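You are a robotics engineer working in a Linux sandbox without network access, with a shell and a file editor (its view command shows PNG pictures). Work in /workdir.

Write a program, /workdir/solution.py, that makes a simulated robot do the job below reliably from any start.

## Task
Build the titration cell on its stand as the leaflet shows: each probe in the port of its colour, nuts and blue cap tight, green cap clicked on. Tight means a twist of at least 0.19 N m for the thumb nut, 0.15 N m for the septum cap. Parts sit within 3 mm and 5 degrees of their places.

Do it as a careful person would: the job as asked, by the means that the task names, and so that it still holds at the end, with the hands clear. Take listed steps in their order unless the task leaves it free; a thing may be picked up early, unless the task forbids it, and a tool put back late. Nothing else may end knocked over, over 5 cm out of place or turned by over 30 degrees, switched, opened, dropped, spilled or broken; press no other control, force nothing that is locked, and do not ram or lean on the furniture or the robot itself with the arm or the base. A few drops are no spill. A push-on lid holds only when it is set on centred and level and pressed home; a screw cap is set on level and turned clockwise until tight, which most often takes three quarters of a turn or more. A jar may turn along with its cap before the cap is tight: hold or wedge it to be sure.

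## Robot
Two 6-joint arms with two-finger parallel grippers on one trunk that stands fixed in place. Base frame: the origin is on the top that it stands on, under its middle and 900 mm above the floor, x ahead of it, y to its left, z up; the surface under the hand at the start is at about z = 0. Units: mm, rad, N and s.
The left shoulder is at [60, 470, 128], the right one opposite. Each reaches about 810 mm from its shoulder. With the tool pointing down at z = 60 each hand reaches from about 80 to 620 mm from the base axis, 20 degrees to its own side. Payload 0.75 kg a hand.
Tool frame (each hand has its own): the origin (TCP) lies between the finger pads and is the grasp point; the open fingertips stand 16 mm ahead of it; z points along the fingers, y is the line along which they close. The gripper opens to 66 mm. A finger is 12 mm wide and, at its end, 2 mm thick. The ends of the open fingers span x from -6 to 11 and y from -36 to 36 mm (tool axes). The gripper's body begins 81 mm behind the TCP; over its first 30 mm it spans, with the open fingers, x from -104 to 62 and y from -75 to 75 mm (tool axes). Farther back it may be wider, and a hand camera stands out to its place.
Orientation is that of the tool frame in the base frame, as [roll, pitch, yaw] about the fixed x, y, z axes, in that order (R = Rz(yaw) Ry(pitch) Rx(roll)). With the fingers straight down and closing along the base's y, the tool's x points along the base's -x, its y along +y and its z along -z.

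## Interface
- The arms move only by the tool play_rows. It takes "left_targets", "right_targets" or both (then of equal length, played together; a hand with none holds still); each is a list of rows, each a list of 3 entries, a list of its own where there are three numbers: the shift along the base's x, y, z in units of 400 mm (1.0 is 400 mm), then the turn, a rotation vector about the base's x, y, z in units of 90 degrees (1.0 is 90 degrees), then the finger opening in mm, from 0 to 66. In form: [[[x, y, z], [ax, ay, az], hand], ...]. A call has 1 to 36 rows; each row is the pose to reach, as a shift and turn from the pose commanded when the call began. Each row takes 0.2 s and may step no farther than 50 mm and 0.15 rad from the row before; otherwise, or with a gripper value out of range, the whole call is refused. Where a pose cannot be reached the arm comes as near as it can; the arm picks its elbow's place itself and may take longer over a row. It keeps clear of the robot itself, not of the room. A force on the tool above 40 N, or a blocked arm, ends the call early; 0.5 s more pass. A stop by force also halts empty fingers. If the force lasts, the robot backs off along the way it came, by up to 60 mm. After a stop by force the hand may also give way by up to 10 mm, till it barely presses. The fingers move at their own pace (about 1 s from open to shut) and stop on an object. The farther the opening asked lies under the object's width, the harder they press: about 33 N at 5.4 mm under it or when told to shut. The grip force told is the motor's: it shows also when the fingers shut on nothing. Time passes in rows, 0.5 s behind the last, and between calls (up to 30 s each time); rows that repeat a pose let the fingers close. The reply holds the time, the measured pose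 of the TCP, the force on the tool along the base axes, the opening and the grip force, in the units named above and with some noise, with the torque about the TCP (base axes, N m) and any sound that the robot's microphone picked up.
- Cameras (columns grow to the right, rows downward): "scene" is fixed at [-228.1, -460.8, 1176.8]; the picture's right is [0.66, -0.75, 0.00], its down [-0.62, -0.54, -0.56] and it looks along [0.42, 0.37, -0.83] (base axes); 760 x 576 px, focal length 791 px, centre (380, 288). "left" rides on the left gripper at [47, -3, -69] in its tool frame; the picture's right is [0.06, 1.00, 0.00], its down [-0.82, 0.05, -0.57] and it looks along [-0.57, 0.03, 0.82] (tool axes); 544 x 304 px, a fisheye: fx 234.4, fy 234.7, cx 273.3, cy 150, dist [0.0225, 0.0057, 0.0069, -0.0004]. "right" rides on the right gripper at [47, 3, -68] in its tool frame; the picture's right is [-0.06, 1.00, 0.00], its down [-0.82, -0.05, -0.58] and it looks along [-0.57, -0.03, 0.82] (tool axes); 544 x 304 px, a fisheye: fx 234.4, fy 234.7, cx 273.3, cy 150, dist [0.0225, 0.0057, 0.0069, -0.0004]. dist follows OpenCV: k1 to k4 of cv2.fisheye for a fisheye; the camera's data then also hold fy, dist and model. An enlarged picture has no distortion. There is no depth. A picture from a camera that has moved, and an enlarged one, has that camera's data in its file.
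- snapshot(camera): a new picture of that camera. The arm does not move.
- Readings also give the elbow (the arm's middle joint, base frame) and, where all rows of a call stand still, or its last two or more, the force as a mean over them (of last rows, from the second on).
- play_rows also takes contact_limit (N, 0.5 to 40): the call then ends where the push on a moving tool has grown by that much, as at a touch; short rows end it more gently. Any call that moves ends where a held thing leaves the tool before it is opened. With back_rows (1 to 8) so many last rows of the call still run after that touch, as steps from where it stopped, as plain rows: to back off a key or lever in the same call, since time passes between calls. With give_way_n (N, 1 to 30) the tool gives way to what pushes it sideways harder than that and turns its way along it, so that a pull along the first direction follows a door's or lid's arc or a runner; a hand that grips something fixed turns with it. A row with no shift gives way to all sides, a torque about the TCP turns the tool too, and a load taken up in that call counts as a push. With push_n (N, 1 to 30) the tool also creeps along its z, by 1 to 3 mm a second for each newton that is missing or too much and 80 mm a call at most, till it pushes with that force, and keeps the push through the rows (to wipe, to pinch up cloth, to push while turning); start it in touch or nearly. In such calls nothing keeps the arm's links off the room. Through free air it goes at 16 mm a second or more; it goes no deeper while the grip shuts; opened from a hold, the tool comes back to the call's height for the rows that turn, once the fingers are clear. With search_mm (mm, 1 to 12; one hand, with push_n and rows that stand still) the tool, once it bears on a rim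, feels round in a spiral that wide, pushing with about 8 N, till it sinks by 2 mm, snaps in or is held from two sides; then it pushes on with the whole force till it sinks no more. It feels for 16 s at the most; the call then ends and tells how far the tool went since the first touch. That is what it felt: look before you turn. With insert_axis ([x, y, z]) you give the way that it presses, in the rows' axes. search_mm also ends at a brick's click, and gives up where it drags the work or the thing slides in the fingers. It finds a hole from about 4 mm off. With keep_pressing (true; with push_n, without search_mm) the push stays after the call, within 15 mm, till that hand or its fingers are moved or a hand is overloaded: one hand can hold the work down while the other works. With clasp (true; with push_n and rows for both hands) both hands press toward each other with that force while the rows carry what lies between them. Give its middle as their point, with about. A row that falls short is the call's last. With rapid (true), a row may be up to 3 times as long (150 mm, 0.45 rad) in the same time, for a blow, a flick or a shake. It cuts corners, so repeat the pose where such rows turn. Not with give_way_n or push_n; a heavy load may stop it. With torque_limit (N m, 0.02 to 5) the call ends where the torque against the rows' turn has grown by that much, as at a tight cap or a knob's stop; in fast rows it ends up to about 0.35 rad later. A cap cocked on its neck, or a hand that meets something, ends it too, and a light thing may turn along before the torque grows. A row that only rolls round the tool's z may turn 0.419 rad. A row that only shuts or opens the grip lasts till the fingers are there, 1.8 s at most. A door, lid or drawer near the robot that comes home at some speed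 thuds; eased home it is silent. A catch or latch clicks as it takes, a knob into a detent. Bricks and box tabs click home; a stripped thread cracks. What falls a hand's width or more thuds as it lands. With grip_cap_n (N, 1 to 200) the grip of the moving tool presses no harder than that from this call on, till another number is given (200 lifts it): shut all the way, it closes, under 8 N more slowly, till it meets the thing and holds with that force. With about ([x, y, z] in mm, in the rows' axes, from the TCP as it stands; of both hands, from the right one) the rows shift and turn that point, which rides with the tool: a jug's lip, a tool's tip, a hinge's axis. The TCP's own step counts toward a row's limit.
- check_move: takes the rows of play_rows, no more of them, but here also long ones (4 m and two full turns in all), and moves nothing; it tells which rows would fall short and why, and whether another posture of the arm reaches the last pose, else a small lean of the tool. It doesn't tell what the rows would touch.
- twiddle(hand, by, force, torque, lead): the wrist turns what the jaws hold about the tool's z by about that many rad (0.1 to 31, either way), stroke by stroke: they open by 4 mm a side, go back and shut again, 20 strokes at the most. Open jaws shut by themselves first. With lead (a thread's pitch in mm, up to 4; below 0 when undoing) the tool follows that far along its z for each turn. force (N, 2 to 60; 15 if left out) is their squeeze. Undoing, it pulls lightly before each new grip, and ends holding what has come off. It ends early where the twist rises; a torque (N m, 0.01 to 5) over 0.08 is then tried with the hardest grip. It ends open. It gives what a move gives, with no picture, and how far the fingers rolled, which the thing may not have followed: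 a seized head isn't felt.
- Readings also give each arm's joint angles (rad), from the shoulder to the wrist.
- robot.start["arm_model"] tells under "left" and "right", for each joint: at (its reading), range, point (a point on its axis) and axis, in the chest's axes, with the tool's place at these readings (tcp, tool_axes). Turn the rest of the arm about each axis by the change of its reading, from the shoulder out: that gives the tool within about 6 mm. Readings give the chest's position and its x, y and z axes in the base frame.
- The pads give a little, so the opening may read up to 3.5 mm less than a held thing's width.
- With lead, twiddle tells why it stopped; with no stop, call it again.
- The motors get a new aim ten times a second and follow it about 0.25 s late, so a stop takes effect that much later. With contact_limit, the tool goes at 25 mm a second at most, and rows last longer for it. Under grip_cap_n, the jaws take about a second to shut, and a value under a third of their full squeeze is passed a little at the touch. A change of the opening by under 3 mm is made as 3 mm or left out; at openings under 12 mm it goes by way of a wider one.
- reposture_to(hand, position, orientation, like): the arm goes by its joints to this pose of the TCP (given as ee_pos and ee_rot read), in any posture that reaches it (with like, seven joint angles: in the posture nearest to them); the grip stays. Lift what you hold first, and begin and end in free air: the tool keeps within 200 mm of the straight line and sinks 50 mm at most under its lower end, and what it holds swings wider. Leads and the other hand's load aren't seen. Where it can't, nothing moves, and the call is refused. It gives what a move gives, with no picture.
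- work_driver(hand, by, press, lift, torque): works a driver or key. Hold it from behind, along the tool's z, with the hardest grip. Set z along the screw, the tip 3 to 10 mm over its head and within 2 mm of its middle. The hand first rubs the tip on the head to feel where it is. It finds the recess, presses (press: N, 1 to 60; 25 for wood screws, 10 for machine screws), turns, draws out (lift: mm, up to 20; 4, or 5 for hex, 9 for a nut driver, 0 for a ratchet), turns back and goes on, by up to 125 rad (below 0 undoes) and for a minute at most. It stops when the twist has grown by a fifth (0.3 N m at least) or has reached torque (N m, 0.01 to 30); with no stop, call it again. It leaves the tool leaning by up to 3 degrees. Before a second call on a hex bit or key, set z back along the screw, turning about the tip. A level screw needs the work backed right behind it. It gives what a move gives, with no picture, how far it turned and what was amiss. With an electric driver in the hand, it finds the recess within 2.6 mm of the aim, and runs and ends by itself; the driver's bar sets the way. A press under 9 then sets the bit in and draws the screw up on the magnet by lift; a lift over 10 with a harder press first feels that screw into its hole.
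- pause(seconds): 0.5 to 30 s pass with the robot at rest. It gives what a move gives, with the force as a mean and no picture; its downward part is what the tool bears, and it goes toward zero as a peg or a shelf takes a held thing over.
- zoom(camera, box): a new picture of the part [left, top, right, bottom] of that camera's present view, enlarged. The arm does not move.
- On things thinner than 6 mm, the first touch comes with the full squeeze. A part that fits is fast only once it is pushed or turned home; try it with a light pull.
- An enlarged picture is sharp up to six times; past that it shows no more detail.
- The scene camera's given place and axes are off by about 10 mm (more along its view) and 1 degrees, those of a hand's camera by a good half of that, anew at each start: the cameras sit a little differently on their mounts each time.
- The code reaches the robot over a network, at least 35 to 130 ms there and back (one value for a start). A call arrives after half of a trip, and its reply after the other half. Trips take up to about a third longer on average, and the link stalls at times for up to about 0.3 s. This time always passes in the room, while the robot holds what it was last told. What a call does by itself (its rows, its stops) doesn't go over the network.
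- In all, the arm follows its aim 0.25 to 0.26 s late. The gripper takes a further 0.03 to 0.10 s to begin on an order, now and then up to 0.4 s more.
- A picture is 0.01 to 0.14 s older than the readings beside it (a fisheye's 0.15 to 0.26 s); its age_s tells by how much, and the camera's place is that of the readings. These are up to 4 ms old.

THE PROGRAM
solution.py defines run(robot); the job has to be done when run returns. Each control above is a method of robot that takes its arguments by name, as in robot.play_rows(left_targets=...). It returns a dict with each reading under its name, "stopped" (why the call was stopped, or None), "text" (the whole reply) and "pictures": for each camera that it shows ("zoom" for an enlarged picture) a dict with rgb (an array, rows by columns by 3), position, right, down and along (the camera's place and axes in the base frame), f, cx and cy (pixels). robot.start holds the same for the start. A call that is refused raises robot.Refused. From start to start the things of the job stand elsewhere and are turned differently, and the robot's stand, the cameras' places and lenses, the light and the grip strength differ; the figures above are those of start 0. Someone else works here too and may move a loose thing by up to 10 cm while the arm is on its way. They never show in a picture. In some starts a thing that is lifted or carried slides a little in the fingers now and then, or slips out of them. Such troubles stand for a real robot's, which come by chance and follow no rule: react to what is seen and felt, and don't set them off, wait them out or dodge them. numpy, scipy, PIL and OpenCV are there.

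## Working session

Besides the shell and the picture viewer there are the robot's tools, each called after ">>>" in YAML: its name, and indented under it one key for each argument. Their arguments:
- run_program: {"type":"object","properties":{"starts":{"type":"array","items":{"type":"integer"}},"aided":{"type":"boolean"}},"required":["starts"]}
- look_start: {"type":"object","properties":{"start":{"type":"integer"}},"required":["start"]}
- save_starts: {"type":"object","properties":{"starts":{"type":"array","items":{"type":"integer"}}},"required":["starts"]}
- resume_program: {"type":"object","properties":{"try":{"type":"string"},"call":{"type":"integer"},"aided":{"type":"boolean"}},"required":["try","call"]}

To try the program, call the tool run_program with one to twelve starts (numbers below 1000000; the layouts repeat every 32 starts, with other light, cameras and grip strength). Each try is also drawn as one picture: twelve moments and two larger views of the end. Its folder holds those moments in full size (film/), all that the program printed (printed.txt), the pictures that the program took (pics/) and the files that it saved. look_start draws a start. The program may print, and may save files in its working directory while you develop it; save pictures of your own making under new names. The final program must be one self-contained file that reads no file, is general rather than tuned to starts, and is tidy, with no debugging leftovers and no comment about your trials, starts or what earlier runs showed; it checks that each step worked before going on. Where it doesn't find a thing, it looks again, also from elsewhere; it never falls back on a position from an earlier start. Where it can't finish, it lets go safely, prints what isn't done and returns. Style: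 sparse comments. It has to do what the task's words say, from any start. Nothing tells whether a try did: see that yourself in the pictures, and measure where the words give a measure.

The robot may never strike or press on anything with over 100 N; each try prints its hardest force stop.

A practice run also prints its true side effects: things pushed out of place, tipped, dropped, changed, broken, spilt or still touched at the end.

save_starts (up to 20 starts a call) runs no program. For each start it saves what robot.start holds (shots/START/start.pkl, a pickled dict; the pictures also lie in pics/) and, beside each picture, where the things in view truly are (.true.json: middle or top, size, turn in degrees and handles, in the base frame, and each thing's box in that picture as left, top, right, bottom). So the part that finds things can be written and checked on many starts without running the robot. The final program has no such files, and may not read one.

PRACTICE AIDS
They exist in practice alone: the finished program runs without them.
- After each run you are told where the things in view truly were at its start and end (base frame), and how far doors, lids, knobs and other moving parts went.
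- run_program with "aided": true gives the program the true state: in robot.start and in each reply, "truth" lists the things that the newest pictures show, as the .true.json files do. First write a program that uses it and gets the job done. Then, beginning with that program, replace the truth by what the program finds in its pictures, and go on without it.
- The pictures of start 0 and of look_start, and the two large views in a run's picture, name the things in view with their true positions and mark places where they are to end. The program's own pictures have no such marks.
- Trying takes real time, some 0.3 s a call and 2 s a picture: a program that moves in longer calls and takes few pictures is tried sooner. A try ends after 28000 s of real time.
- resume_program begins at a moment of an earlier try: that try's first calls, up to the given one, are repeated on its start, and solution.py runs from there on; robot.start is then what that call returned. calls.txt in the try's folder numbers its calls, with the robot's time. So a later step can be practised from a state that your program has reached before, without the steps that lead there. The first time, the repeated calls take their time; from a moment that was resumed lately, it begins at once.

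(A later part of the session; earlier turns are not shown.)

>>> run_program:
  starts: [276,283,256,257,259,260,261,262,263,265,268,269]

```text
start 276: the program ran to its end; ended at 1192 s after 704 calls; force stops 0; side effects: none; picture: runs/045_start276/film.png
truly, at the start (base frame, mm): cell stirrer stand middle [639.0, -119.0, 77.0], turned -84.0 degrees; centring ring middle [459.0, -245.0, 8.0], turned -71.0 degrees; glass titration cell middle [613.0, -282.0, 41.0], turned 92.0 degrees; stirring cross middle [490.0, -37.0, 6.0], turned -131.0 degrees; seal ring middle [699.0, -452.0, 6.0], turned 45.0 degrees; cell head middle [302.0, -422.0, 16.0], turned -134.0 degrees; rubber septum middle [412.0, 10.0, 8.0], turned -17.0 degrees; drying tube middle [430.0, 120.0, 101.0], turned 90.0 degrees; platinum electrode middle [430.0, 220.0, 67.0], turned 90.0 degrees; dosing tip middle [430.0, 170.0, 63.0], turned 90.0 degrees; drain tube middle [430.0, 70.0, 63.0], turned 90.0 degrees; thumb nut middle [601.0, 325.0, 9.0], turned 57.0 degrees; thumb nut middle [479.0, -141.0, 9.0], turned 14.0 degrees; thumb nut middle [604.0, 130.0, 13.0], turned -76.0 degrees; septum cap middle [364.0, 156.0, 11.0], turned 133.0 degrees; vent cap middle [503.0, 157.0, 14.0], turned -29.0 degrees
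truly, at the end (base frame, mm): cell stirrer stand middle [457.0, -253.0, 77.0], turned -123.0 degrees; centring ring middle [458.0, -252.0, 46.0], turned -79.0 degrees; glass titration cell middle [458.0, -252.0, 79.0], turned 23.0 degrees; stirring cross middle [459.0, -252.0, 48.0], turned -93.0 degrees; seal ring middle [457.0, -252.0, 119.0], turned 174.0 degrees; cell head middle [467.0, -260.0, 141.0], turned -123.0 degrees; rubber septum middle [412.0, 10.0, 8.0], turned -17.0 degrees; drying tube middle [430.0, 120.0, 101.0], turned 90.0 degrees; platinum electrode middle [430.0, 220.0, 67.0], turned 90.0 degrees; dosing tip middle [430.0, 170.0, 63.0], turned 90.0 degrees; drain tube middle [430.0, 70.0, 63.0], turned 90.0 degrees; thumb nut middle [399.0, -283.0, 147.0], turned -178.0 degrees; thumb nut middle [513.0, -289.0, 148.0], turned 46.0 degrees; thumb nut middle [460.0, -187.0, 148.0], turned -128.0 degrees; septum cap middle [364.0, 156.0, 11.0], turned 133.0 degrees; vent cap middle [503.0, 157.0, 14.0], turned -29.0 degrees
Stopped: no arm can set the toppled septum upright
Not done: septum, blue cap, drain tube, dosing tip, electrode, drying tube, green cap

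start 283: the program ran to its end; ended at 1729 s after 872 calls; force stops 0; side effects: none; picture: runs/045_start283/film.png
truly, at the start (base frame, mm): cell stirrer stand middle [386.0, -60.0, 77.0], turned -177.0 degrees; centring ring middle [432.0, 132.0, 8.0], turned 162.0 degrees; glass titration cell middle [141.0, 44.0, 41.0], turned -167.0 degrees; stirring cross middle [95.0, -206.0, 6.0], turned 5.0 degrees; seal ring middle [161.0, 273.0, 6.0], turned 128.0 degrees; cell head middle [544.0, 298.0, 16.0], turned -62.0 degrees; rubber septum middle [333.0, -335.0, 11.0], turned 180.0 degrees; drying tube middle [420.0, -270.0, 101.0], turned -90.0 degrees; platinum electrode middle [420.0, -370.0, 67.0], turned -90.0 degrees; dosing tip middle [420.0, -320.0, 63.0], turned -90.0 degrees; drain tube middle [420.0, -220.0, 63.0], turned -90.0 degrees; thumb nut middle [208.0, -190.0, 12.0], turned -90.0 degrees; thumb nut middle [221.0, -319.0, 10.0], turned -78.0 degrees; thumb nut middle [548.0, -403.0, 9.0], turned 118.0 degrees; septum cap middle [490.0, -236.0, 11.0], turned -117.0 degrees; vent cap middle [501.0, -348.0, 10.0], turned 44.0 degrees
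truly, at the end (base frame, mm): cell stirrer stand middle [258.0, 22.0, 77.0], turned 171.0 degrees; centring ring middle [257.0, 23.0, 46.0], turned 170.0 degrees; seal ring middle [256.0, 22.0, 119.0], turned 170.0 degrees; cell head middle [255.0, 10.0, 141.0], turned 171.0 degrees; rubber septum middle [257.0, 22.0, 157.0], turned -145.0 degrees; drying tube middle [275.0, -2.0, 166.0], turned -56.0 degrees; platinum electrode middle [233.0, 4.0, 132.0], turned -73.0 degrees; dosing tip middle [282.0, 39.0, 128.0], turned -73.0 degrees; drain tube middle [240.0, 46.0, 128.0], turned -6.0 degrees; thumb nut middle [247.0, -43.0, 148.0], turned 72.0 degrees; thumb nut middle [319.0, 46.0, 148.0], turned 87.0 degrees; septum cap middle [257.0, 22.0, 156.0], turned 127.0 degrees; vent cap middle [274.0, -2.0, 207.0], turned 18.0 degrees; spent pink cartridge middle [280.0, 1010.0, 43.0], turned -90.0 degrees
The cell is built.

start 256: the program ran to its end; ended at 1580 s after 836 calls; force stops 0; side effects: none; picture: runs/045_start256/film.png
truly, at the start (base frame, mm): cell stirrer stand middle [424.0, 162.0, 77.0], turned 167.0 degrees; centring ring middle [255.0, 153.0, 8.0], turned -71.0 degrees; glass titration cell middle [170.0, 322.0, 41.0], turned -117.0 degrees; stirring cross middle [361.0, -236.0, 8.0], turned -178.0 degrees; seal ring middle [299.0, 481.0, 6.0], turned 94.0 degrees; cell head middle [473.0, 504.0, 16.0], turned 111.0 degrees; rubber septum middle [184.0, -289.0, 7.0], turned -110.0 degrees; drying tube middle [412.0, -74.0, 101.0], turned -93.0 degrees; platinum electrode middle [407.0, -174.0, 67.0], turned -93.0 degrees; dosing tip middle [409.0, -124.0, 63.0], turned -93.0 degrees; drain tube middle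 [414.0, -24.0, 63.0], turned -93.0 degrees; thumb nut middle [262.0, -265.0, 9.0], turned 75.0 degrees; thumb nut middle [605.0, -212.0, 9.0], turned 133.0 degrees; thumb nut middle [355.0, -156.0, 13.0], turned 99.0 degrees; septum cap middle [290.0, 41.0, 13.0], turned -113.0 degrees; vent cap middle [71.0, -138.0, 10.0], turned 128.0 degrees
truly, at the end (base frame, mm): cell stirrer stand middle [424.0, 162.0, 77.0], turned 167.0 degrees; centring ring middle [424.0, 161.0, 46.0], turned -59.0 degrees; glass titration cell middle [424.0, 161.0, 79.0], turned -109.0 degrees; stirring cross middle [424.0, 158.0, 48.0], turned -13.0 degrees; seal ring middle [424.0, 161.0, 119.0], turned 71.0 degrees; cell head middle [421.0, 150.0, 141.0], turned 167.0 degrees; drying tube middle [439.0, 136.0, 166.0], turned -74.0 degrees; platinum electrode middle [398.0, 146.0, 132.0], turned -43.0 degrees; dosing tip middle [450.0, 178.0, 128.0], turned -140.0 degrees; drain tube middle [409.0, 187.0, 128.0], turned 179.0 degrees; thumb nut middle [376.0, 207.0, 147.0], turned -3.0 degrees; thumb nut middle [487.0, 181.0, 148.0], turned -88.0 degrees; thumb nut middle [409.0, 97.0, 148.0], turned 142.0 degrees; septum cap middle [424.0, 162.0, 156.0], turned -97.0 degrees; vent cap middle [439.0, 136.0, 207.0], turned 126.0 degrees
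The cell is built.

start 257: the program ran to its end; ended at 1291 s after 732 calls; force stops 0; side effects: none; picture: runs/045_start257/film.png
truly, at the start (base frame, mm): cell stirrer stand middle [271.0, 177.0, 77.0], turned -88.0 degrees; centring ring middle [402.0, 342.0, 8.0], turned -102.0 degrees; glass titration cell middle [119.0, 302.0, 41.0], turned 87.0 degrees; stirring cross middle [525.0, -226.0, 6.0], turned 74.0 degrees; seal ring middle [214.0, 567.0, 6.0], turned 103.0 degrees; cell head middle [388.0, 509.0, 16.0], turned 91.0 degrees; rubber septum middle [528.0, 129.0, 7.0], turned 14.0 degrees; drying tube middle [410.0, -65.0, 101.0], turned -89.0 degrees; platinum electrode middle [412.0, -165.0, 67.0], turned -89.0 degrees; dosing tip middle [411.0, -115.0, 63.0], turned -89.0 degrees; drain tube middle [410.0, -15.0, 63.0], turned -89.0 degrees; thumb nut middle [425.0, 230.0, 9.0], turned 57.0 degrees; thumb nut middle [82.0, -9.0, 9.0], turned 109.0 degrees; thumb nut middle [423.0, -302.0, 9.0], turned -2.0 degrees; septum cap middle [212.0, -143.0, 13.0], turned 132.0 degrees; vent cap middle [266.0, -134.0, 14.0], turned 8.0 degrees
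truly, at the end (base frame, mm): cell stirrer stand middle [270.0, 179.0, 77.0], turned -88.0 degrees; centring ring middle [270.0, 180.0, 46.0], turned -146.0 degrees; glass titration cell middle [271.0, 179.0, 79.0], turned 100.0 degrees; stirring cross middle [270.0, 179.0, 48.0], turned 152.0 degrees; seal ring middle [270.0, 180.0, 119.0], turned -3.0 degrees; cell head middle [283.0, 179.0, 141.0], turned -89.0 degrees; rubber septum middle [270.0, 179.0, 157.0], turned -15.0 degrees; drying tube middle [291.0, 201.0, 166.0], turned -74.0 degrees; platinum electrode middle [292.0, 159.0, 132.0], turned 65.0 degrees; dosing tip middle [249.0, 200.0, 128.0], turned -88.0 degrees; drain tube middle [250.0, 158.0, 128.0], turned -166.0 degrees; thumb nut middle [336.0, 181.0, 148.0], turned 104.0 degrees; thumb nut middle [235.0, 236.0, 148.0], turned -142.0 degrees; thumb nut middle [239.0, 121.0, 147.0], turned -140.0 degrees; septum cap middle [270.0, 179.0, 156.0], turned -178.0 degrees; vent cap middle [291.0, 200.0, 207.0], turned 37.0 degrees
The cell is built.

start 259: the program ran to its end; ended at 1477 s after 871 calls; force stops 0; side effects: none; picture: runs/045_start259/film.png
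truly, at the start (base frame, mm): cell stirrer stand middle [709.0, -124.0, 77.0], turned -100.0 degrees; centring ring middle [390.0, -239.0, 8.0], turned -123.0 degrees; glass titration cell middle [736.0, -301.0, 41.0], turned -177.0 degrees; stirring cross middle [487.0, -179.0, 6.0], turned -105.0 degrees; seal ring middle [583.0, -406.0, 6.0], turned 101.0 degrees; cell head middle [418.0, -394.0, 16.0], turned 174.0 degrees; rubber septum middle [539.0, 89.0, 11.0], turned -127.0 degrees; drying tube middle [483.0, 142.0, 101.0], turned 83.0 degrees; platinum electrode middle [495.0, 241.0, 67.0], turned 83.0 degrees; dosing tip middle [489.0, 192.0, 63.0], turned 83.0 degrees; drain tube middle [476.0, 92.0, 63.0], turned 83.0 degrees; thumb nut middle [553.0, -113.0, 9.0], turned 96.0 degrees; thumb nut middle [377.0, 204.0, 9.0], turned -38.0 degrees; thumb nut middle [461.0, -50.0, 9.0], turned 37.0 degrees; septum cap middle [392.0, -33.0, 11.0], turned 78.0 degrees; vent cap middle [396.0, -109.0, 10.0], turned 50.0 degrees
truly, at the end (base frame, mm): cell stirrer stand middle [494.0, -398.0, 77.0], turned -102.0 degrees; centring ring middle [494.0, -399.0, 46.0], turned -122.0 degrees; glass titration cell middle [495.0, -399.0, 79.0], turned -8.0 degrees; stirring cross middle [494.0, -400.0, 48.0], turned 167.0 degrees; seal ring middle [494.0, -399.0, 119.0], turned 65.0 degrees; cell head middle [506.0, -401.0, 141.0], turned -102.0 degrees; drying tube middle [518.0, -382.0, 166.0], turned 34.0 degrees; platinum electrode middle [510.0, -423.0, 132.0], turned 114.0 degrees; dosing tip middle [477.0, -373.0, 128.0], turned 34.0 degrees; drain tube middle [468.0, -414.0, 128.0], turned 34.0 degrees; thumb nut middle [558.0, -411.0, 148.0], turned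 121.0 degrees; thumb nut middle [450.0, -447.0, 147.0], turned 154.0 degrees; thumb nut middle [473.0, -335.0, 148.0], turned 41.0 degrees; septum cap middle [494.0, -398.0, 156.0], turned 8.0 degrees; vent cap middle [518.0, -382.0, 207.0], turned 24.0 degrees
The cell is built.

start 260: the program ran to its end; ended at 1693 s after 955 calls; force stops 0; side effects: none; picture: runs/045_start260/film.png
truly, at the start (base frame, mm): cell stirrer stand middle [545.0, -100.0, 77.0], turned 90.0 degrees; centring ring middle [384.0, -143.0, 8.0], turned 30.0 degrees; glass titration cell middle [423.0, -276.0, 41.0], turned 153.0 degrees; stirring cross middle [702.0, 66.0, 6.0], turned -68.0 degrees; seal ring middle [678.0, -423.0, 6.0], turned 115.0 degrees; cell head middle [443.0, -458.0, 16.0], turned 134.0 degrees; rubber septum middle [417.0, -12.0, 7.0], turned 1.0 degrees; drying tube middle [430.0, 120.0, 101.0], turned 90.0 degrees; platinum electrode middle [430.0, 220.0, 67.0], turned 90.0 degrees; dosing tip middle [430.0, 170.0, 63.0], turned 90.0 degrees; drain tube middle [430.0, 70.0, 63.0], turned 90.0 degrees; thumb nut middle [643.0, -265.0, 9.0], turned -146.0 degrees; thumb nut middle [558.0, 267.0, 13.0], turned -103.0 degrees; thumb nut middle [382.0, 353.0, 9.0], turned -107.0 degrees; septum cap middle [316.0, 136.0, 11.0], turned 75.0 degrees; vent cap middle [356.0, -49.0, 10.0], turned 63.0 degrees
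truly, at the end (base frame, mm): cell stirrer stand middle [436.0, -255.0, 77.0], turned 140.0 degrees; centring ring middle [436.0, -255.0, 46.0], turned 14.0 degrees; glass titration cell middle [437.0, -256.0, 79.0], turned 168.0 degrees; stirring cross middle [435.0, -257.0, 48.0], turned 166.0 degrees; seal ring middle [435.0, -256.0, 119.0], turned 167.0 degrees; cell head middle [428.0, -264.0, 141.0], turned 140.0 degrees; rubber septum middle [435.0, -255.0, 157.0], turned -7.0 degrees; drying tube middle [438.0, -284.0, 166.0], turned 49.0 degrees; platinum electrode middle [405.0, -258.0, 132.0], turned 64.0 degrees; dosing tip middle [465.0, -252.0, 128.0], turned 20.0 degrees; drain tube middle [433.0, -225.0, 128.0], turned 143.0 degrees; thumb nut middle [394.0, -306.0, 148.0], turned -65.0 degrees; thumb nut middle [501.0, -266.0, 148.0], turned 171.0 degrees; thumb nut middle [413.0, -193.0, 147.0], turned 136.0 degrees; septum cap middle [436.0, -255.0, 157.0], turned 32.0 degrees; vent cap middle [438.0, -284.0, 207.0], turned -22.0 degrees
The cell is built.

start 261: the program ran to its end; ended at 1490 s after 770 calls; force stops 0; side effects: none; picture: runs/045_start261/film.png
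truly, at the start (base frame, mm): cell stirrer stand middle [293.0, 146.0, 77.0], turned -87.0 degrees; centring ring middle [280.0, 344.0, 8.0], turned -81.0 degrees; glass titration cell middle [123.0, 221.0, 41.0], turned -66.0 degrees; stirring cross middle [65.0, 62.0, 6.0], turned 173.0 degrees; seal ring middle [250.0, 463.0, 6.0], turned 99.0 degrees; cell head middle [470.0, 571.0, 16.0], turned -36.0 degrees; rubber septum middle [117.0, 48.0, 7.0], turned -113.0 degrees; drying tube middle [420.0, -70.0, 101.0], turned -90.0 degrees; platinum electrode middle [420.0, -170.0, 67.0], turned -90.0 degrees; dosing tip middle [420.0, -120.0, 63.0], turned -90.0 degrees; drain tube middle [420.0, -20.0, 63.0], turned -90.0 degrees; thumb nut middle [601.0, -118.0, 9.0], turned 89.0 degrees; thumb nut middle [377.0, -198.0, 13.0], turned -93.0 degrees; septum cap middle [309.0, -289.0, 11.0], turned -33.0 degrees; vent cap middle [450.0, 162.0, 10.0], turned 99.0 degrees; probe holder middle [340.0, -95.0, 37.0], turned -90.0 degrees
truly, at the end (base frame, mm): cell stirrer stand middle [291.0, 146.0, 77.0], turned -87.0 degrees; centring ring middle [292.0, 146.0, 46.0], turned -117.0 degrees; glass titration cell middle [293.0, 145.0, 79.0], turned -57.0 degrees; stirring cross middle [293.0, 145.0, 48.0], turned 4.0 degrees; seal ring middle [292.0, 146.0, 119.0], turned 62.0 degrees; cell head middle [304.0, 147.0, 141.0], turned -87.0 degrees; rubber septum middle [292.0, 146.0, 157.0], turned -49.0 degrees; drying tube middle [311.0, 168.0, 166.0], turned -87.0 degrees; platinum electrode middle [314.0, 127.0, 132.0], turned 49.0 degrees; dosing tip middle [269.0, 166.0, 128.0], turned -88.0 degrees; drain tube middle [271.0, 124.0, 128.0], turned -10.0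 degrees; thumb nut middle [262.0, 87.0, 147.0], turned -84.0 degrees; thumb nut middle [357.0, 150.0, 148.0], turned -86.0 degrees; thumb nut middle [255.0, 201.0, 148.0], turned 36.0 degrees; septum cap middle [292.0, 146.0, 156.0], turned 127.0 degrees; vent cap middle [311.0, 168.0, 207.0], turned 102.0 degrees
The cell is built.

start 262: the program ran to its end; ended at 17 s after 4 calls; force stops 1, the hardest at 45 N; side effects: none; picture: runs/045_start262/film.png
truly, at the start (base frame, mm): cell stirrer stand middle [305.0, 150.0, 77.0], turned -90.0 degrees; centring ring middle [486.0, 228.0, 8.0], turned 145.0 degrees; glass titration cell middle [172.0, 347.0, 41.0], turned 89.0 degrees; stirring cross middle [341.0, -199.0, 10.0], turned 69.0 degrees; seal ring middle [281.0, 564.0, 6.0], turned -20.0 degrees; cell head middle [454.0, 439.0, 16.0], turned -85.0 degrees; rubber septum middle [329.0, -122.0, 11.0], turned -134.0 degrees; drying tube middle [420.0, -70.0, 101.0], turned -90.0 degrees; platinum electrode middle [420.0, -170.0, 67.0], turned -90.0 degrees; dosing tip middle [420.0, -120.0, 63.0], turned -90.0 degrees; drain tube middle [420.0, -20.0, 63.0], turned -90.0 degrees; thumb nut middle [320.0, 302.0, 9.0], turned -142.0 degrees; thumb nut middle [231.0, -160.0, 13.0], turned 73.0 degrees; thumb nut middle [367.0, 4.0, 13.0], turned 34.0 degrees; septum cap middle [507.0, -85.0, 11.0], turned 49.0 degrees; vent cap middle [296.0, -302.0, 10.0], turned -118.0 degrees
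truly, at the end (base frame, mm): cell stirrer stand middle [305.0, 150.0, 77.0], turned -90.0 degrees; centring ring middle [486.0, 228.0, 8.0], turned 145.0 degrees; glass titration cell middle [174.0, 359.0, 41.0], turned 99.0 degrees; stirring cross middle [341.0, -199.0, 10.0], turned 69.0 degrees; seal ring middle [281.0, 564.0, 6.0], turned -20.0 degrees; cell head middle [454.0, 439.0, 16.0], turned -85.0 degrees; rubber septum middle [329.0, -122.0, 11.0], turned -134.0 degrees; drying tube middle [420.0, -70.0, 101.0], turned -90.0 degrees; platinum electrode middle [420.0, -170.0, 67.0], turned -90.0 degrees; dosing tip middle [420.0, -120.0, 63.0], turned -90.0 degrees; drain tube middle [420.0, -20.0, 63.0], turned -90.0 degrees; thumb nut middle [320.0, 302.0, 9.0], turned -142.0 degrees; thumb nut middle [231.0, -160.0, 13.0], turned 73.0 degrees; thumb nut middle [367.0, 4.0, 13.0], turned 34.0 degrees; septum cap middle [507.0, -85.0, 11.0], turned 49.0 degrees; vent cap middle [296.0, -302.0, 10.0], turned -118.0 degrees
Stopped: stopped in row 12 (left hand): the force on the tool passed its limit at 45 N (the readings are from after the stop); the commanded pose is now the measured one
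Not done: centring ring, glass, cross, seal ring, head, nut, nut, nut, septum, blue cap, drain tube, dosing tip, electrode, drying tube, green cap

start 263: the program ran to its end; ended at 1463 s after 785 calls; force stops 0; side effects: none; picture: runs/045_start263/film.png
truly, at the start (base frame, mm): cell stirrer stand middle [286.0, -42.0, 77.0], turned -177.0 degrees; centring ring middle [473.0, -64.0, 8.0], turned 98.0 degrees; glass titration cell middle [236.0, 148.0, 41.0], turned 94.0 degrees; stirring cross middle [628.0, -345.0, 6.0], turned -140.0 degrees; seal ring middle [97.0, 304.0, 6.0], turned -105.0 degrees; cell head middle [544.0, 295.0, 16.0], turned -17.0 degrees; rubber septum middle [415.0, 42.0, 7.0], turned 147.0 degrees; drying tube middle [427.0, -276.0, 101.0], turned -91.0 degrees; platinum electrode middle [425.0, -376.0, 67.0], turned -91.0 degrees; dosing tip middle [426.0, -326.0, 63.0], turned -91.0 degrees; drain tube middle [428.0, -226.0, 63.0], turned -91.0 degrees; thumb nut middle [227.0, -409.0, 9.0], turned -85.0 degrees; thumb nut middle [87.0, -328.0, 9.0], turned 76.0 degrees; thumb nut middle [55.0, -185.0, 9.0], turned -60.0 degrees; septum cap middle [330.0, -217.0, 15.0], turned 20.0 degrees; vent cap middle [179.0, -170.0, 10.0], turned 79.0 degrees
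truly, at the end (base frame, mm): cell stirrer stand middle [239.0, 29.0, 77.0], turned 158.0 degrees; centring ring middle [240.0, 29.0, 46.0], turned 123.0 degrees; glass titration cell middle [240.0, 30.0, 79.0], turned 111.0 degrees; seal ring middle [239.0, 30.0, 119.0], turned -89.0 degrees; cell head middle [234.0, 18.0, 141.0], turned 158.0 degrees; rubber septum middle [239.0, 30.0, 157.0], turned 124.0 degrees; drying tube middle [251.0, 2.0, 166.0], turned 53.0 degrees; platinum electrode middle [211.0, 18.0, 132.0], turned -37.0 degrees; dosing tip middle [267.0, 41.0, 128.0], turned -89.0 degrees; drain tube middle [227.0, 57.0, 128.0], turned -23.0 degrees; thumb nut middle [305.0, 38.0, 148.0], turned -9.0 degrees; thumb nut middle [215.0, -32.0, 148.0], turned -144.0 degrees; septum cap middle [239.0, 30.0, 156.0], turned 11.0 degrees; vent cap middle [251.0, 2.0, 207.0], turned 88.0 degrees; spent pink cartridge middle [280.0, 1010.0, 43.0], turned -90.0 degrees
The cell is built.

start 265: the program ran to its end; ended at 1245 s after 708 calls; force stops 0; side effects: none; picture: runs/045_start265/film.png
truly, at the start (base frame, mm): cell stirrer stand middle [333.0, 141.0, 77.0], turned -89.0 degrees; centring ring middle [486.0, 177.0, 8.0], turned -5.0 degrees; glass titration cell middle [245.0, 340.0, 41.0], turned -67.0 degrees; stirring cross middle [274.0, -185.0, 10.0], turned 5.0 degrees; seal ring middle [213.0, 528.0, 6.0], turned 110.0 degrees; cell head middle [461.0, 489.0, 16.0], turned -41.0 degrees; rubber septum middle [175.0, -80.0, 7.0], turned -116.0 degrees; drying tube middle [420.0, -70.0, 101.0], turned -90.0 degrees; platinum electrode middle [420.0, -170.0, 67.0], turned -90.0 degrees; dosing tip middle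 [420.0, -120.0, 63.0], turned -90.0 degrees; drain tube middle [420.0, -20.0, 63.0], turned -90.0 degrees; thumb nut middle [345.0, -17.0, 13.0], turned -36.0 degrees; thumb nut middle [143.0, -130.0, 9.0], turned -173.0 degrees; thumb nut middle [382.0, -139.0, 13.0], turned 113.0 degrees; septum cap middle [510.0, 77.0, 11.0], turned 87.0 degrees; vent cap middle [549.0, -123.0, 10.0], turned -123.0 degrees
truly, at the end (base frame, mm): cell stirrer stand middle [332.0, 141.0, 77.0], turned -90.0 degrees; centring ring middle [331.0, 141.0, 46.0], turned -40.0 degrees; glass titration cell middle [331.0, 140.0, 79.0], turned -85.0 degrees; stirring cross middle [330.0, 140.0, 48.0], turned 61.0 degrees; seal ring middle [331.0, 139.0, 119.0], turned 39.0 degrees; cell head middle [344.0, 141.0, 141.0], turned -90.0 degrees; rubber septum middle [331.0, 141.0, 157.0], turned -57.0 degrees; drying tube middle [353.0, 162.0, 166.0], turned -75.0 degrees; platinum electrode middle [353.0, 120.0, 132.0], turned 47.0 degrees; dosing tip middle [310.0, 163.0, 128.0], turned -78.0 degrees; drain tube middle [311.0, 120.0, 128.0], turned -11.0 degrees; thumb nut middle [398.0, 141.0, 148.0], turned -160.0 degrees; thumb nut middle [299.0, 84.0, 147.0], turned 34.0 degrees; thumb nut middle [299.0, 198.0, 148.0], turned 164.0 degrees; septum cap middle [332.0, 141.0, 156.0], turned 59.0 degrees; vent cap middle [353.0, 162.0, 207.0], turned -18.0 degrees
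The cell is built.

start 268: the program ran to its end; ended at 1277 s after 707 calls; force stops 0; side effects: none; picture: runs/045_start268/film.png
truly, at the start (base frame, mm): cell stirrer stand middle [279.0, 44.0, 77.0], turned -80.0 degrees; centring ring middle [366.0, 289.0, 8.0], turned 55.0 degrees; glass titration cell middle [89.0, 126.0, 41.0], turned -66.0 degrees; stirring cross middle [450.0, 181.0, 6.0], turned 27.0 degrees; seal ring middle [239.0, 475.0, 6.0], turned 92.0 degrees; cell head middle [567.0, 393.0, 16.0], turned 2.0 degrees; rubber septum middle [194.0, -191.0, 7.0], turned -180.0 degrees; drying tube middle [427.0, -165.0, 101.0], turned -90.0 degrees; platinum electrode middle [428.0, -265.0, 67.0], turned -90.0 degrees; dosing tip middle [427.0, -215.0, 63.0], turned -90.0 degrees; drain tube middle [427.0, -115.0, 63.0], turned -90.0 degrees; thumb nut middle [263.0, -92.0, 13.0], turned 63.0 degrees; thumb nut middle [381.0, -144.0, 13.0], turned -78.0 degrees; thumb nut middle [205.0, -277.0, 9.0], turned -50.0 degrees; septum cap middle [384.0, -407.0, 11.0], turned -121.0 degrees; vent cap middle [483.0, 10.0, 10.0], turned 167.0 degrees
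truly, at the end (base frame, mm): cell stirrer stand middle [280.0, 46.0, 77.0], turned -80.0 degrees; centring ring middle [281.0, 45.0, 46.0], turned 33.0 degrees; glass titration cell middle [281.0, 44.0, 79.0], turned -13.0 degrees; stirring cross middle [280.0, 45.0, 48.0], turned -20.0 degrees; seal ring middle [281.0, 45.0, 119.0], turned 25.0 degrees; cell head middle [292.0, 48.0, 141.0], turned -80.0 degrees; rubber septum middle [280.0, 45.0, 157.0], turned -168.0 degrees; drying tube middle [297.0, 70.0, 166.0], turned -64.0 degrees; platinum electrode middle [305.0, 28.0, 132.0], turned -17.0 degrees; dosing tip middle [256.0, 62.0, 128.0], turned 1.0 degrees; drain tube middle [263.0, 21.0, 128.0], turned -64.0 degrees; thumb nut middle [345.0, 57.0, 148.0], turned 85.0 degrees; thumb nut middle [237.0, 96.0, 148.0], turned 93.0 degrees; thumb nut middle [258.0, -17.0, 147.0], turned -169.0 degrees; septum cap middle [280.0, 45.0, 156.0], turned -80.0 degrees; vent cap middle [297.0, 70.0, 207.0], turned 149.0 degrees
The cell is built.

start 269: the program ran to its end; ended at 1164 s after 683 calls; force stops 0; side effects: none; picture: runs/045_start269/film.png
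truly, at the start (base frame, mm): cell stirrer stand middle [255.0, 203.0, 77.0], turned 90.0 degrees; centring ring middle [429.0, 346.0, 8.0], turned 116.0 degrees; glass titration cell middle [273.0, 374.0, 41.0], turned 173.0 degrees; stirring cross middle [414.0, 26.0, 8.0], turned -98.0 degrees; seal ring middle [233.0, 522.0, 6.0], turned -103.0 degrees; cell head middle [413.0, 529.0, 16.0], turned 76.0 degrees; rubber septum middle [483.0, 87.0, 7.0], turned 133.0 degrees; drying tube middle [370.0, -20.0, 101.0], turned -90.0 degrees; platinum electrode middle [370.0, -120.0, 67.0], turned -90.0 degrees; dosing tip middle [370.0, -70.0, 63.0], turned -90.0 degrees; drain tube middle [370.0, 30.0, 63.0], turned -90.0 degrees; thumb nut middle [487.0, 153.0, 9.0], turned 66.0 degrees; thumb nut middle [164.0, -180.0, 9.0], turned 114.0 degrees; thumb nut middle [116.0, 84.0, 9.0], turned 84.0 degrees; septum cap middle [474.0, 215.0, 11.0], turned -164.0 degrees; vent cap middle [129.0, -78.0, 10.0], turned 93.0 degrees
truly, at the end (base frame, mm): cell stirrer stand middle [254.0, 205.0, 77.0], turned 90.0 degrees; centring ring middle [254.0, 204.0, 46.0], turned 127.0 degrees; glass titration cell middle [254.0, 204.0, 79.0], turned 145.0 degrees; stirring cross middle [254.0, 203.0, 48.0], turned -151.0 degrees; seal ring middle [254.0, 204.0, 119.0], turned -102.0 degrees; cell head middle [242.0, 206.0, 141.0], turned 90.0 degrees; rubber septum middle [254.0, 205.0, 157.0], turned 131.0 degrees; drying tube middle [233.0, 184.0, 166.0], turned -90.0 degrees; platinum electrode middle [233.0, 227.0, 132.0], turned -90.0 degrees; dosing tip middle [275.0, 184.0, 128.0], turned -47.0 degrees; drain tube middle [275.0, 227.0, 128.0], turned -152.0 degrees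; thumb nut middle [287.0, 148.0, 148.0], turned -107.0 degrees; thumb nut middle [287.0, 262.0, 147.0], turned 5.0 degrees; thumb nut middle [188.0, 205.0, 148.0], turned -66.0 degrees; septum cap middle [254.0, 206.0, 156.0], turned -162.0 degrees; vent cap middle [233.0, 184.0, 207.0], turned -178.0 degrees
The cell is built.
```

```bash
cd /workdir; cmp solution.py tmp/solution_045.py && echo same; ls runs/045_start262 runs/045_start262/film runs/045_start262/pics; cat runs/045_start262/calls.txt | cut -c1-400; cat src/40_arm.py
```

```text
same
runs/045_start262:
calls.txt
film
film.png
pics
printed.txt
solution.py

runs/045_start262/film:
00_0s.png
01_0s.png
02_11s.png
03_11s.png
04_11s.png
05_11s.png
06_17s.png
07_17s.png
08_17s.png
09_17s.png
10_17s.png
11_17s.png

runs/045_start262/pics:
000_left.json
000_left.png
000_right.json
000_right.png
000_scene.json
000_scene.png
1 2.9 s play_rows
2 10.9 s play_rows
3 12.2 s play_rows
4 17.0 s play_rows
# ---------------------------------------------------------------- moving an arm

class Stopped(Trouble):
    """The robot ended a move early."""


def along(start, miss, share):
    return pose(start[:3, 3] + miss[3:] * share, miss[:3] * share) @ rot(log(start)[:3])


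class Arm:
    """Moves a limb. Its joints are soft and stick, so each is led by its slack in the way it goes."""
    SLACK = np.array([2.2, 3, 7, 1.7, 3.2, 1.6]) / 1000
    SLACK_PER_LOAD = np.array([0, 1.35, 0, 0, 0, 0]) / 1000
    SAG = np.array([0, -2.8, -2, 0, -5, 0]) / 1000
    STIFFNESS = np.array([43, 300, 250, 10, 40, 10])

    def __init__(self, robot, limb):
        self.robot, self.limb, self.side = robot, limb, limb.side
        self.opening, self.held, self.held_width, self.exit = 66.0, None, 0.0, None
        self.take(robot.start)
        self.rebase()

    def take(self, reply):
        side = self.side
        turn = Rotation.from_euler("xyz", reply[side + "_ee_rot"]).as_rotvec()
        q = np.array(reply[side + "_joint angles"])[[0, 1, 3, 4, 5, 6]] * SIGNS[side]
        self.limb.read(follow(side, q, pose(reply[side + "_ee_pos"], turn)))
        self.limb.age()
        self.limb.width, self.reply = reply[side + "_width"], reply

    def lead(self, q, way=0.0):
        load = gravity_load(chain(self.side, q))
        return q + self.SAG * load + way * (self.SLACK + self.SLACK_PER_LOAD * abs(load))

    def rebase(self):
        """Guesses the commanded pose, from which rows count; the next moves correct the guess."""
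        self.aim, self.doubt = chain(self.side, self.lead(self.limb.q))[-1], 20.0

    def play(self, aims, **limits):
        """Commands joint angles, one set per row, or more rows where the steps are too long.
        Returns whether all rows were within reach."""
        poses = [self.aim]
        for T in (chain(self.side, q)[-1] for q in aims):
            start, miss = poses[-1], pose_miss(poses[-1], T)
            count = int(max(norm(miss[:3]) / .125, norm(miss[3:]) / 48)) + 1
            poses += [along(start, miss, (k + 1) / count) for k in range(count)]
        reached = True
        while len(poses) > 1:
            steps = (pose_miss(self.aim, T) for T in poses[1:37])
            steps = list(takewhile(lambda step: norm(step[:3]) < 1.8, steps))
            poses = poses[len(steps):]
            reached &= self.send(steps, **limits)
            if self.reply["stopped"]:
                raise Stopped(self.reply["stopped"])
        return reached

    def send(self, steps, **limits):
        """Plays turns and shifts from the commanded pose. Returns whether they ran to their end."""
        rows = [[(step[3:] / 400).tolist(), (step[:3] / (np.pi / 2)).tolist(), float(self.opening)] for step in steps]
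        try:
            self.take(self.robot.play_rows(**{self.side + "_targets": rows}, **limits))
        except self.robot.Refused as refusal:
            raise Trouble(f"a move was refused: {refusal}") from refusal
        self.aim = along(self.aim, steps[-1], 1)
        ended = self.reply["stopped"] or "out of reach" in self.reply["text"] or "push_n" in limits
        if ended:
            self.rebase()
        if self.held and "snap" in self.reply.get("heard", ""):
            self.held.snapped = True
        if self.held and (self.limb.width < .5 * self.held_width or "left the tool" in self.reply["text"]):
            thing, self.held, thing.known = self.held, None, False
            thing.attach(GROUND)
            raise Trouble(f"the {thing.kind} has slipped out of the fingers")
        return not ended

    def move(self, path, force=np.zeros(3), touch=False, **limits):
        """Goes through true joint angles, one set per row, and brings a force to bear over the first rows."""
        start = anchor = self.limb.q
        aims, zone = [], .0012
        for row, q in enumerate(map(self.limb.as_read, path), 1):
            anchor, frames = np.clip(anchor, q - zone, q + zone), chain(self.side, q)
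            strain = force @ joint_twists(frames, frames[-1, :3, 3])[3:] / 1000 / self.STIFFNESS
            aims.append(self.lead(q, (q - anchor) / zone) + strain * min(1, row / (norm(force) // 4 + 1)))
        reached = self.play(aims + aims[-1:] * (3 if abs(q - start)[3] > .02 else 1), **limits)
        if reached and not (force.any() or touch):
            self.doubt += .06 + min(joint_travel(start, q) / 400, 1)
            gain = self.doubt / (self.doubt + 1)
            late = np.where(abs(q - anchor) > .9 * zone, q - self.limb.q, 0).clip(-.08, .08)
            miss = pose_miss(chain(self.side, q)[-1], chain(self.side, q - late)[-1])
            self.aim, self.doubt = along(self.aim, miss, gain), gain

    def go(self, *waypoints):
        """Moves by the joints, easing off at each waypoint."""
        path = [self.limb.angles]
        for q in waypoints:
            shares = np.linspace(0, np.pi, int(joint_travel(path[-1], q) / 32) + 3)[1:]
            path += list(path[-1] + np.outer((1 - np.cos(shares)) / 2, q - path[-1]))
        self.move(path[1:])
        if joint_travel(self.limb.angles, path[-1]) > 70:
            raise Stopped("the arm fell short")

    def steer(self, part, *goals, any_yaw=True, step=10.0, **more):
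        """Brings part, a pose in the tool frame, to each goal in a straight line."""
        part, path = self.limb.tool.local @ part, [self.limb.angles]
        for goal in goals:
            start = chain(self.side, path[-1])[-1] @ part
            miss = pose_miss(start, goal)
            if any_yaw:
                miss[:3] = swing(start[:3, 2], goal[:3, 2])
            count = int(max(norm(miss[3:]) / step, norm(miss[:3]) / .05)) + 2
            for share in np.sin(np.arange(1, count + 1) / count * np.pi / 2):
                path.append(follow(self.side, path[-1], along(start, miss, share), part, any_yaw))
        self.move(path[1:], **more)

    def shift(self, by, **more):
        self.steer(np.eye(4), pose(by) @ self.limb.tool.T, any_yaw=False, **more)

    def exit_along_fingers(self, length):
        self.exit = -self.limb.tool.T[:3, 2], carry(self.limb.tool.T, -EZ * length)

    def withdraw(self):
        """Leaves a narrow place, slowly at first, in the direction and as far as the point noted for that."""
        if self.exit:
            (way, point), T = self.exit, self.limb.tool.T
            lengths = np.unique(np.clip(way @ (point - T[:3, 3]), 0, (4, 12, 300)))
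            self.steer(np.eye(4), *(pose(way * length) @ T for length in lengths), any_yaw=False, step=14)
            self.exit = None

    def set_opening(self, opening):
        self.opening = opening
        self.send(np.zeros((1, 6)))

    def pinch(self, hold):
        """Shuts the fingers and tells whether they hold something of the right width; else they open again."""
        self.set_opening(0)
        if max(hold.width - 4.5, 1) < self.limb.width < hold.width + 4:
            return True
        self.set_opening(hold.opening)
        return False

    def relax(self):
        self.play([self.lead(self.limb.q)] * 2)

    def press(self, start, newtons):
        """Presses straight down from the joint angles start."""
        with suppress(Stopped):
            q = follow(self.side, start, pose(-EZ) @ chain(self.side, start)[-1])
            self.move([q] * int(newtons // 4 + 2), -EZ * newtons)

    def haul(self, goal, forces, lift):
        """Slowly draws a load to a pose of the tool, harder while it lags, and lifts it with so many newtons."""
        start, path = self.limb.tool.T, [self.limb.angles]
        miss = pose_miss(start, goal)
        for share in np.linspace(0, 1, int(norm(miss[3:]) / 4) + 2):
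            path.append(follow(self.side, path[-1], along(start, miss, share), self.limb.tool.local))
        way = unit(miss[3:])
        for newtons in forces:
            self.move(path, way * newtons + EZ * lift)
            if pose_miss(self.limb.tool.T, goal)[3:] @ way < 8:
                return
            path = path[-1:] * 6

    def feel_for_hole(self, newtons):
        self.send(np.zeros((2, 6)), push_n=newtons, search_mm=5, insert_axis=[0, 0, -1])

    def roll(self, by, pace, shift=np.zeros(3), **limits):
        """Shifts the hand and then turns the wrist."""
        shares = np.linspace(0, 1, int(abs(by) / pace) + 2)[0 if shift.any() else 1:]
        return self.send([np.r_[self.aim[:3, 2] * by * share, shift] for share in shares], **limits)

    def screw(self, hold, thread, angle, easy):
        """Turns what stands between the open fingers clockwise, stroke by stroke, by angle or till it is tight.
        Over the angle easy it is sure to run freely. Returns how far it went and whether it is tight."""
        went, tight, first, lead = 0.0, False, self.limb.T[:3, 3], -EZ * thread.pitch / (2 * np.pi)
        self.relax()
        while went < angle - .2 and not tight:
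            drift = self.limb.T[:3, 3] - (first + lead * went)
            self.roll(max(-2.7, min(self.limb.q[5], 2.6 - (angle - went))) - self.limb.q[5], .4, -drift / 2)
            if not self.pinch(hold):
                raise Trouble("the fingers found nothing to turn")
            start, end = self.limb.q[5], min(2.6, self.limb.q[5] + angle - went)
            while self.limb.q[5] < end - .15 and not tight:
                free = min(easy - went + start, end) - self.limb.q[5]
                by, pace = (free, .38) if free > .8 else (min(end - self.limb.q[5], 2.7), .08)
                if not self.roll(by, pace, lead * by, torque_limit=.15):
                    tight = self.tighten(thread.torque)
            went += self.limb.q[5] - start
            self.set_opening(hold.width + 9)
        return went, tight

    def tighten(self, torque):
        """Turns on in small steps while the twist is building up. Returns whether it has reached torque,
        or stays near it where the pads slide."""
        twists, start = [], self.limb.T[:3, 3]
        while self.limb.q[5] < 2.85 and len(twists) < 30:
            self.roll(.1 if twists[1:] and twists[-1] < torque - .07 else .05, .03)
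            twists.append(self.reply[self.side + "_moment"][2])
            if any(len(twists) >= count and np.mean(twists[-count:]) > share * torque
                   for count, share in ((1, 1.3), (2, 1), (4, .88), (8, .82))):
                return True
            if norm(self.limb.T[:3, 3] - start) > 4:
                raise Trouble("the fingers creep off what they turn")
            if len(twists) > 2 and max(twists[-2:]) < .09:
                break
        return False
```

View /workdir/runs/045_start262/film.png

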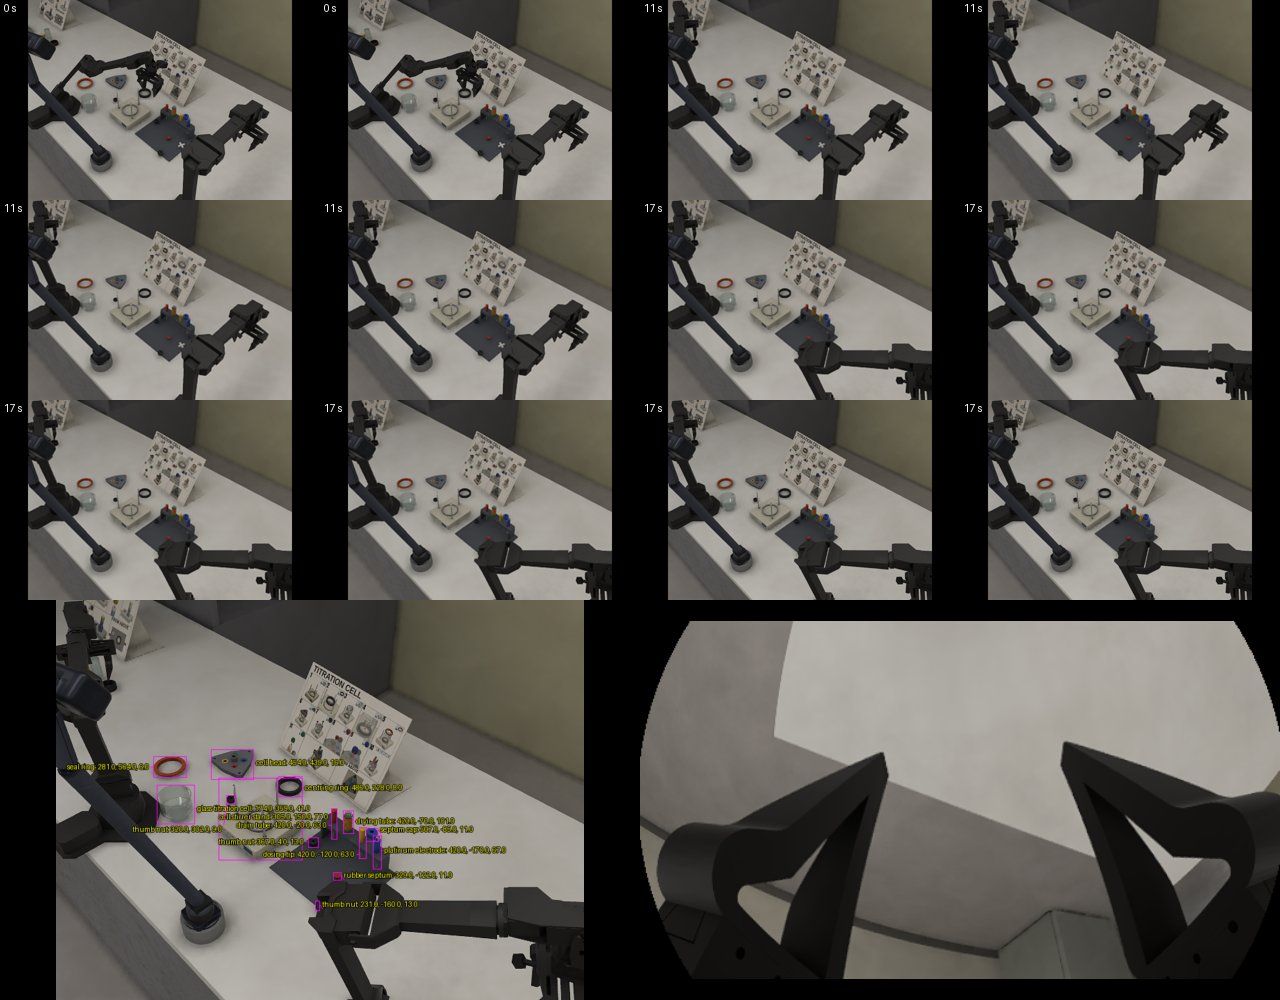

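View /workdir/runs/045_start262/pics/000_scene.png

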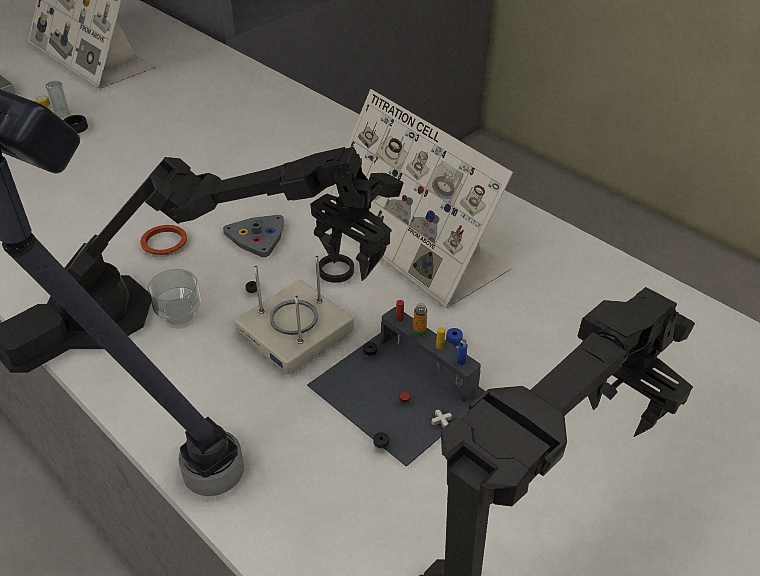

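>>> save_starts:
  starts: [262]

```text
shots/262: start.pkl, pics/000_scene.true.json, pics/000_right.true.json, pics/000_left.true.json
```

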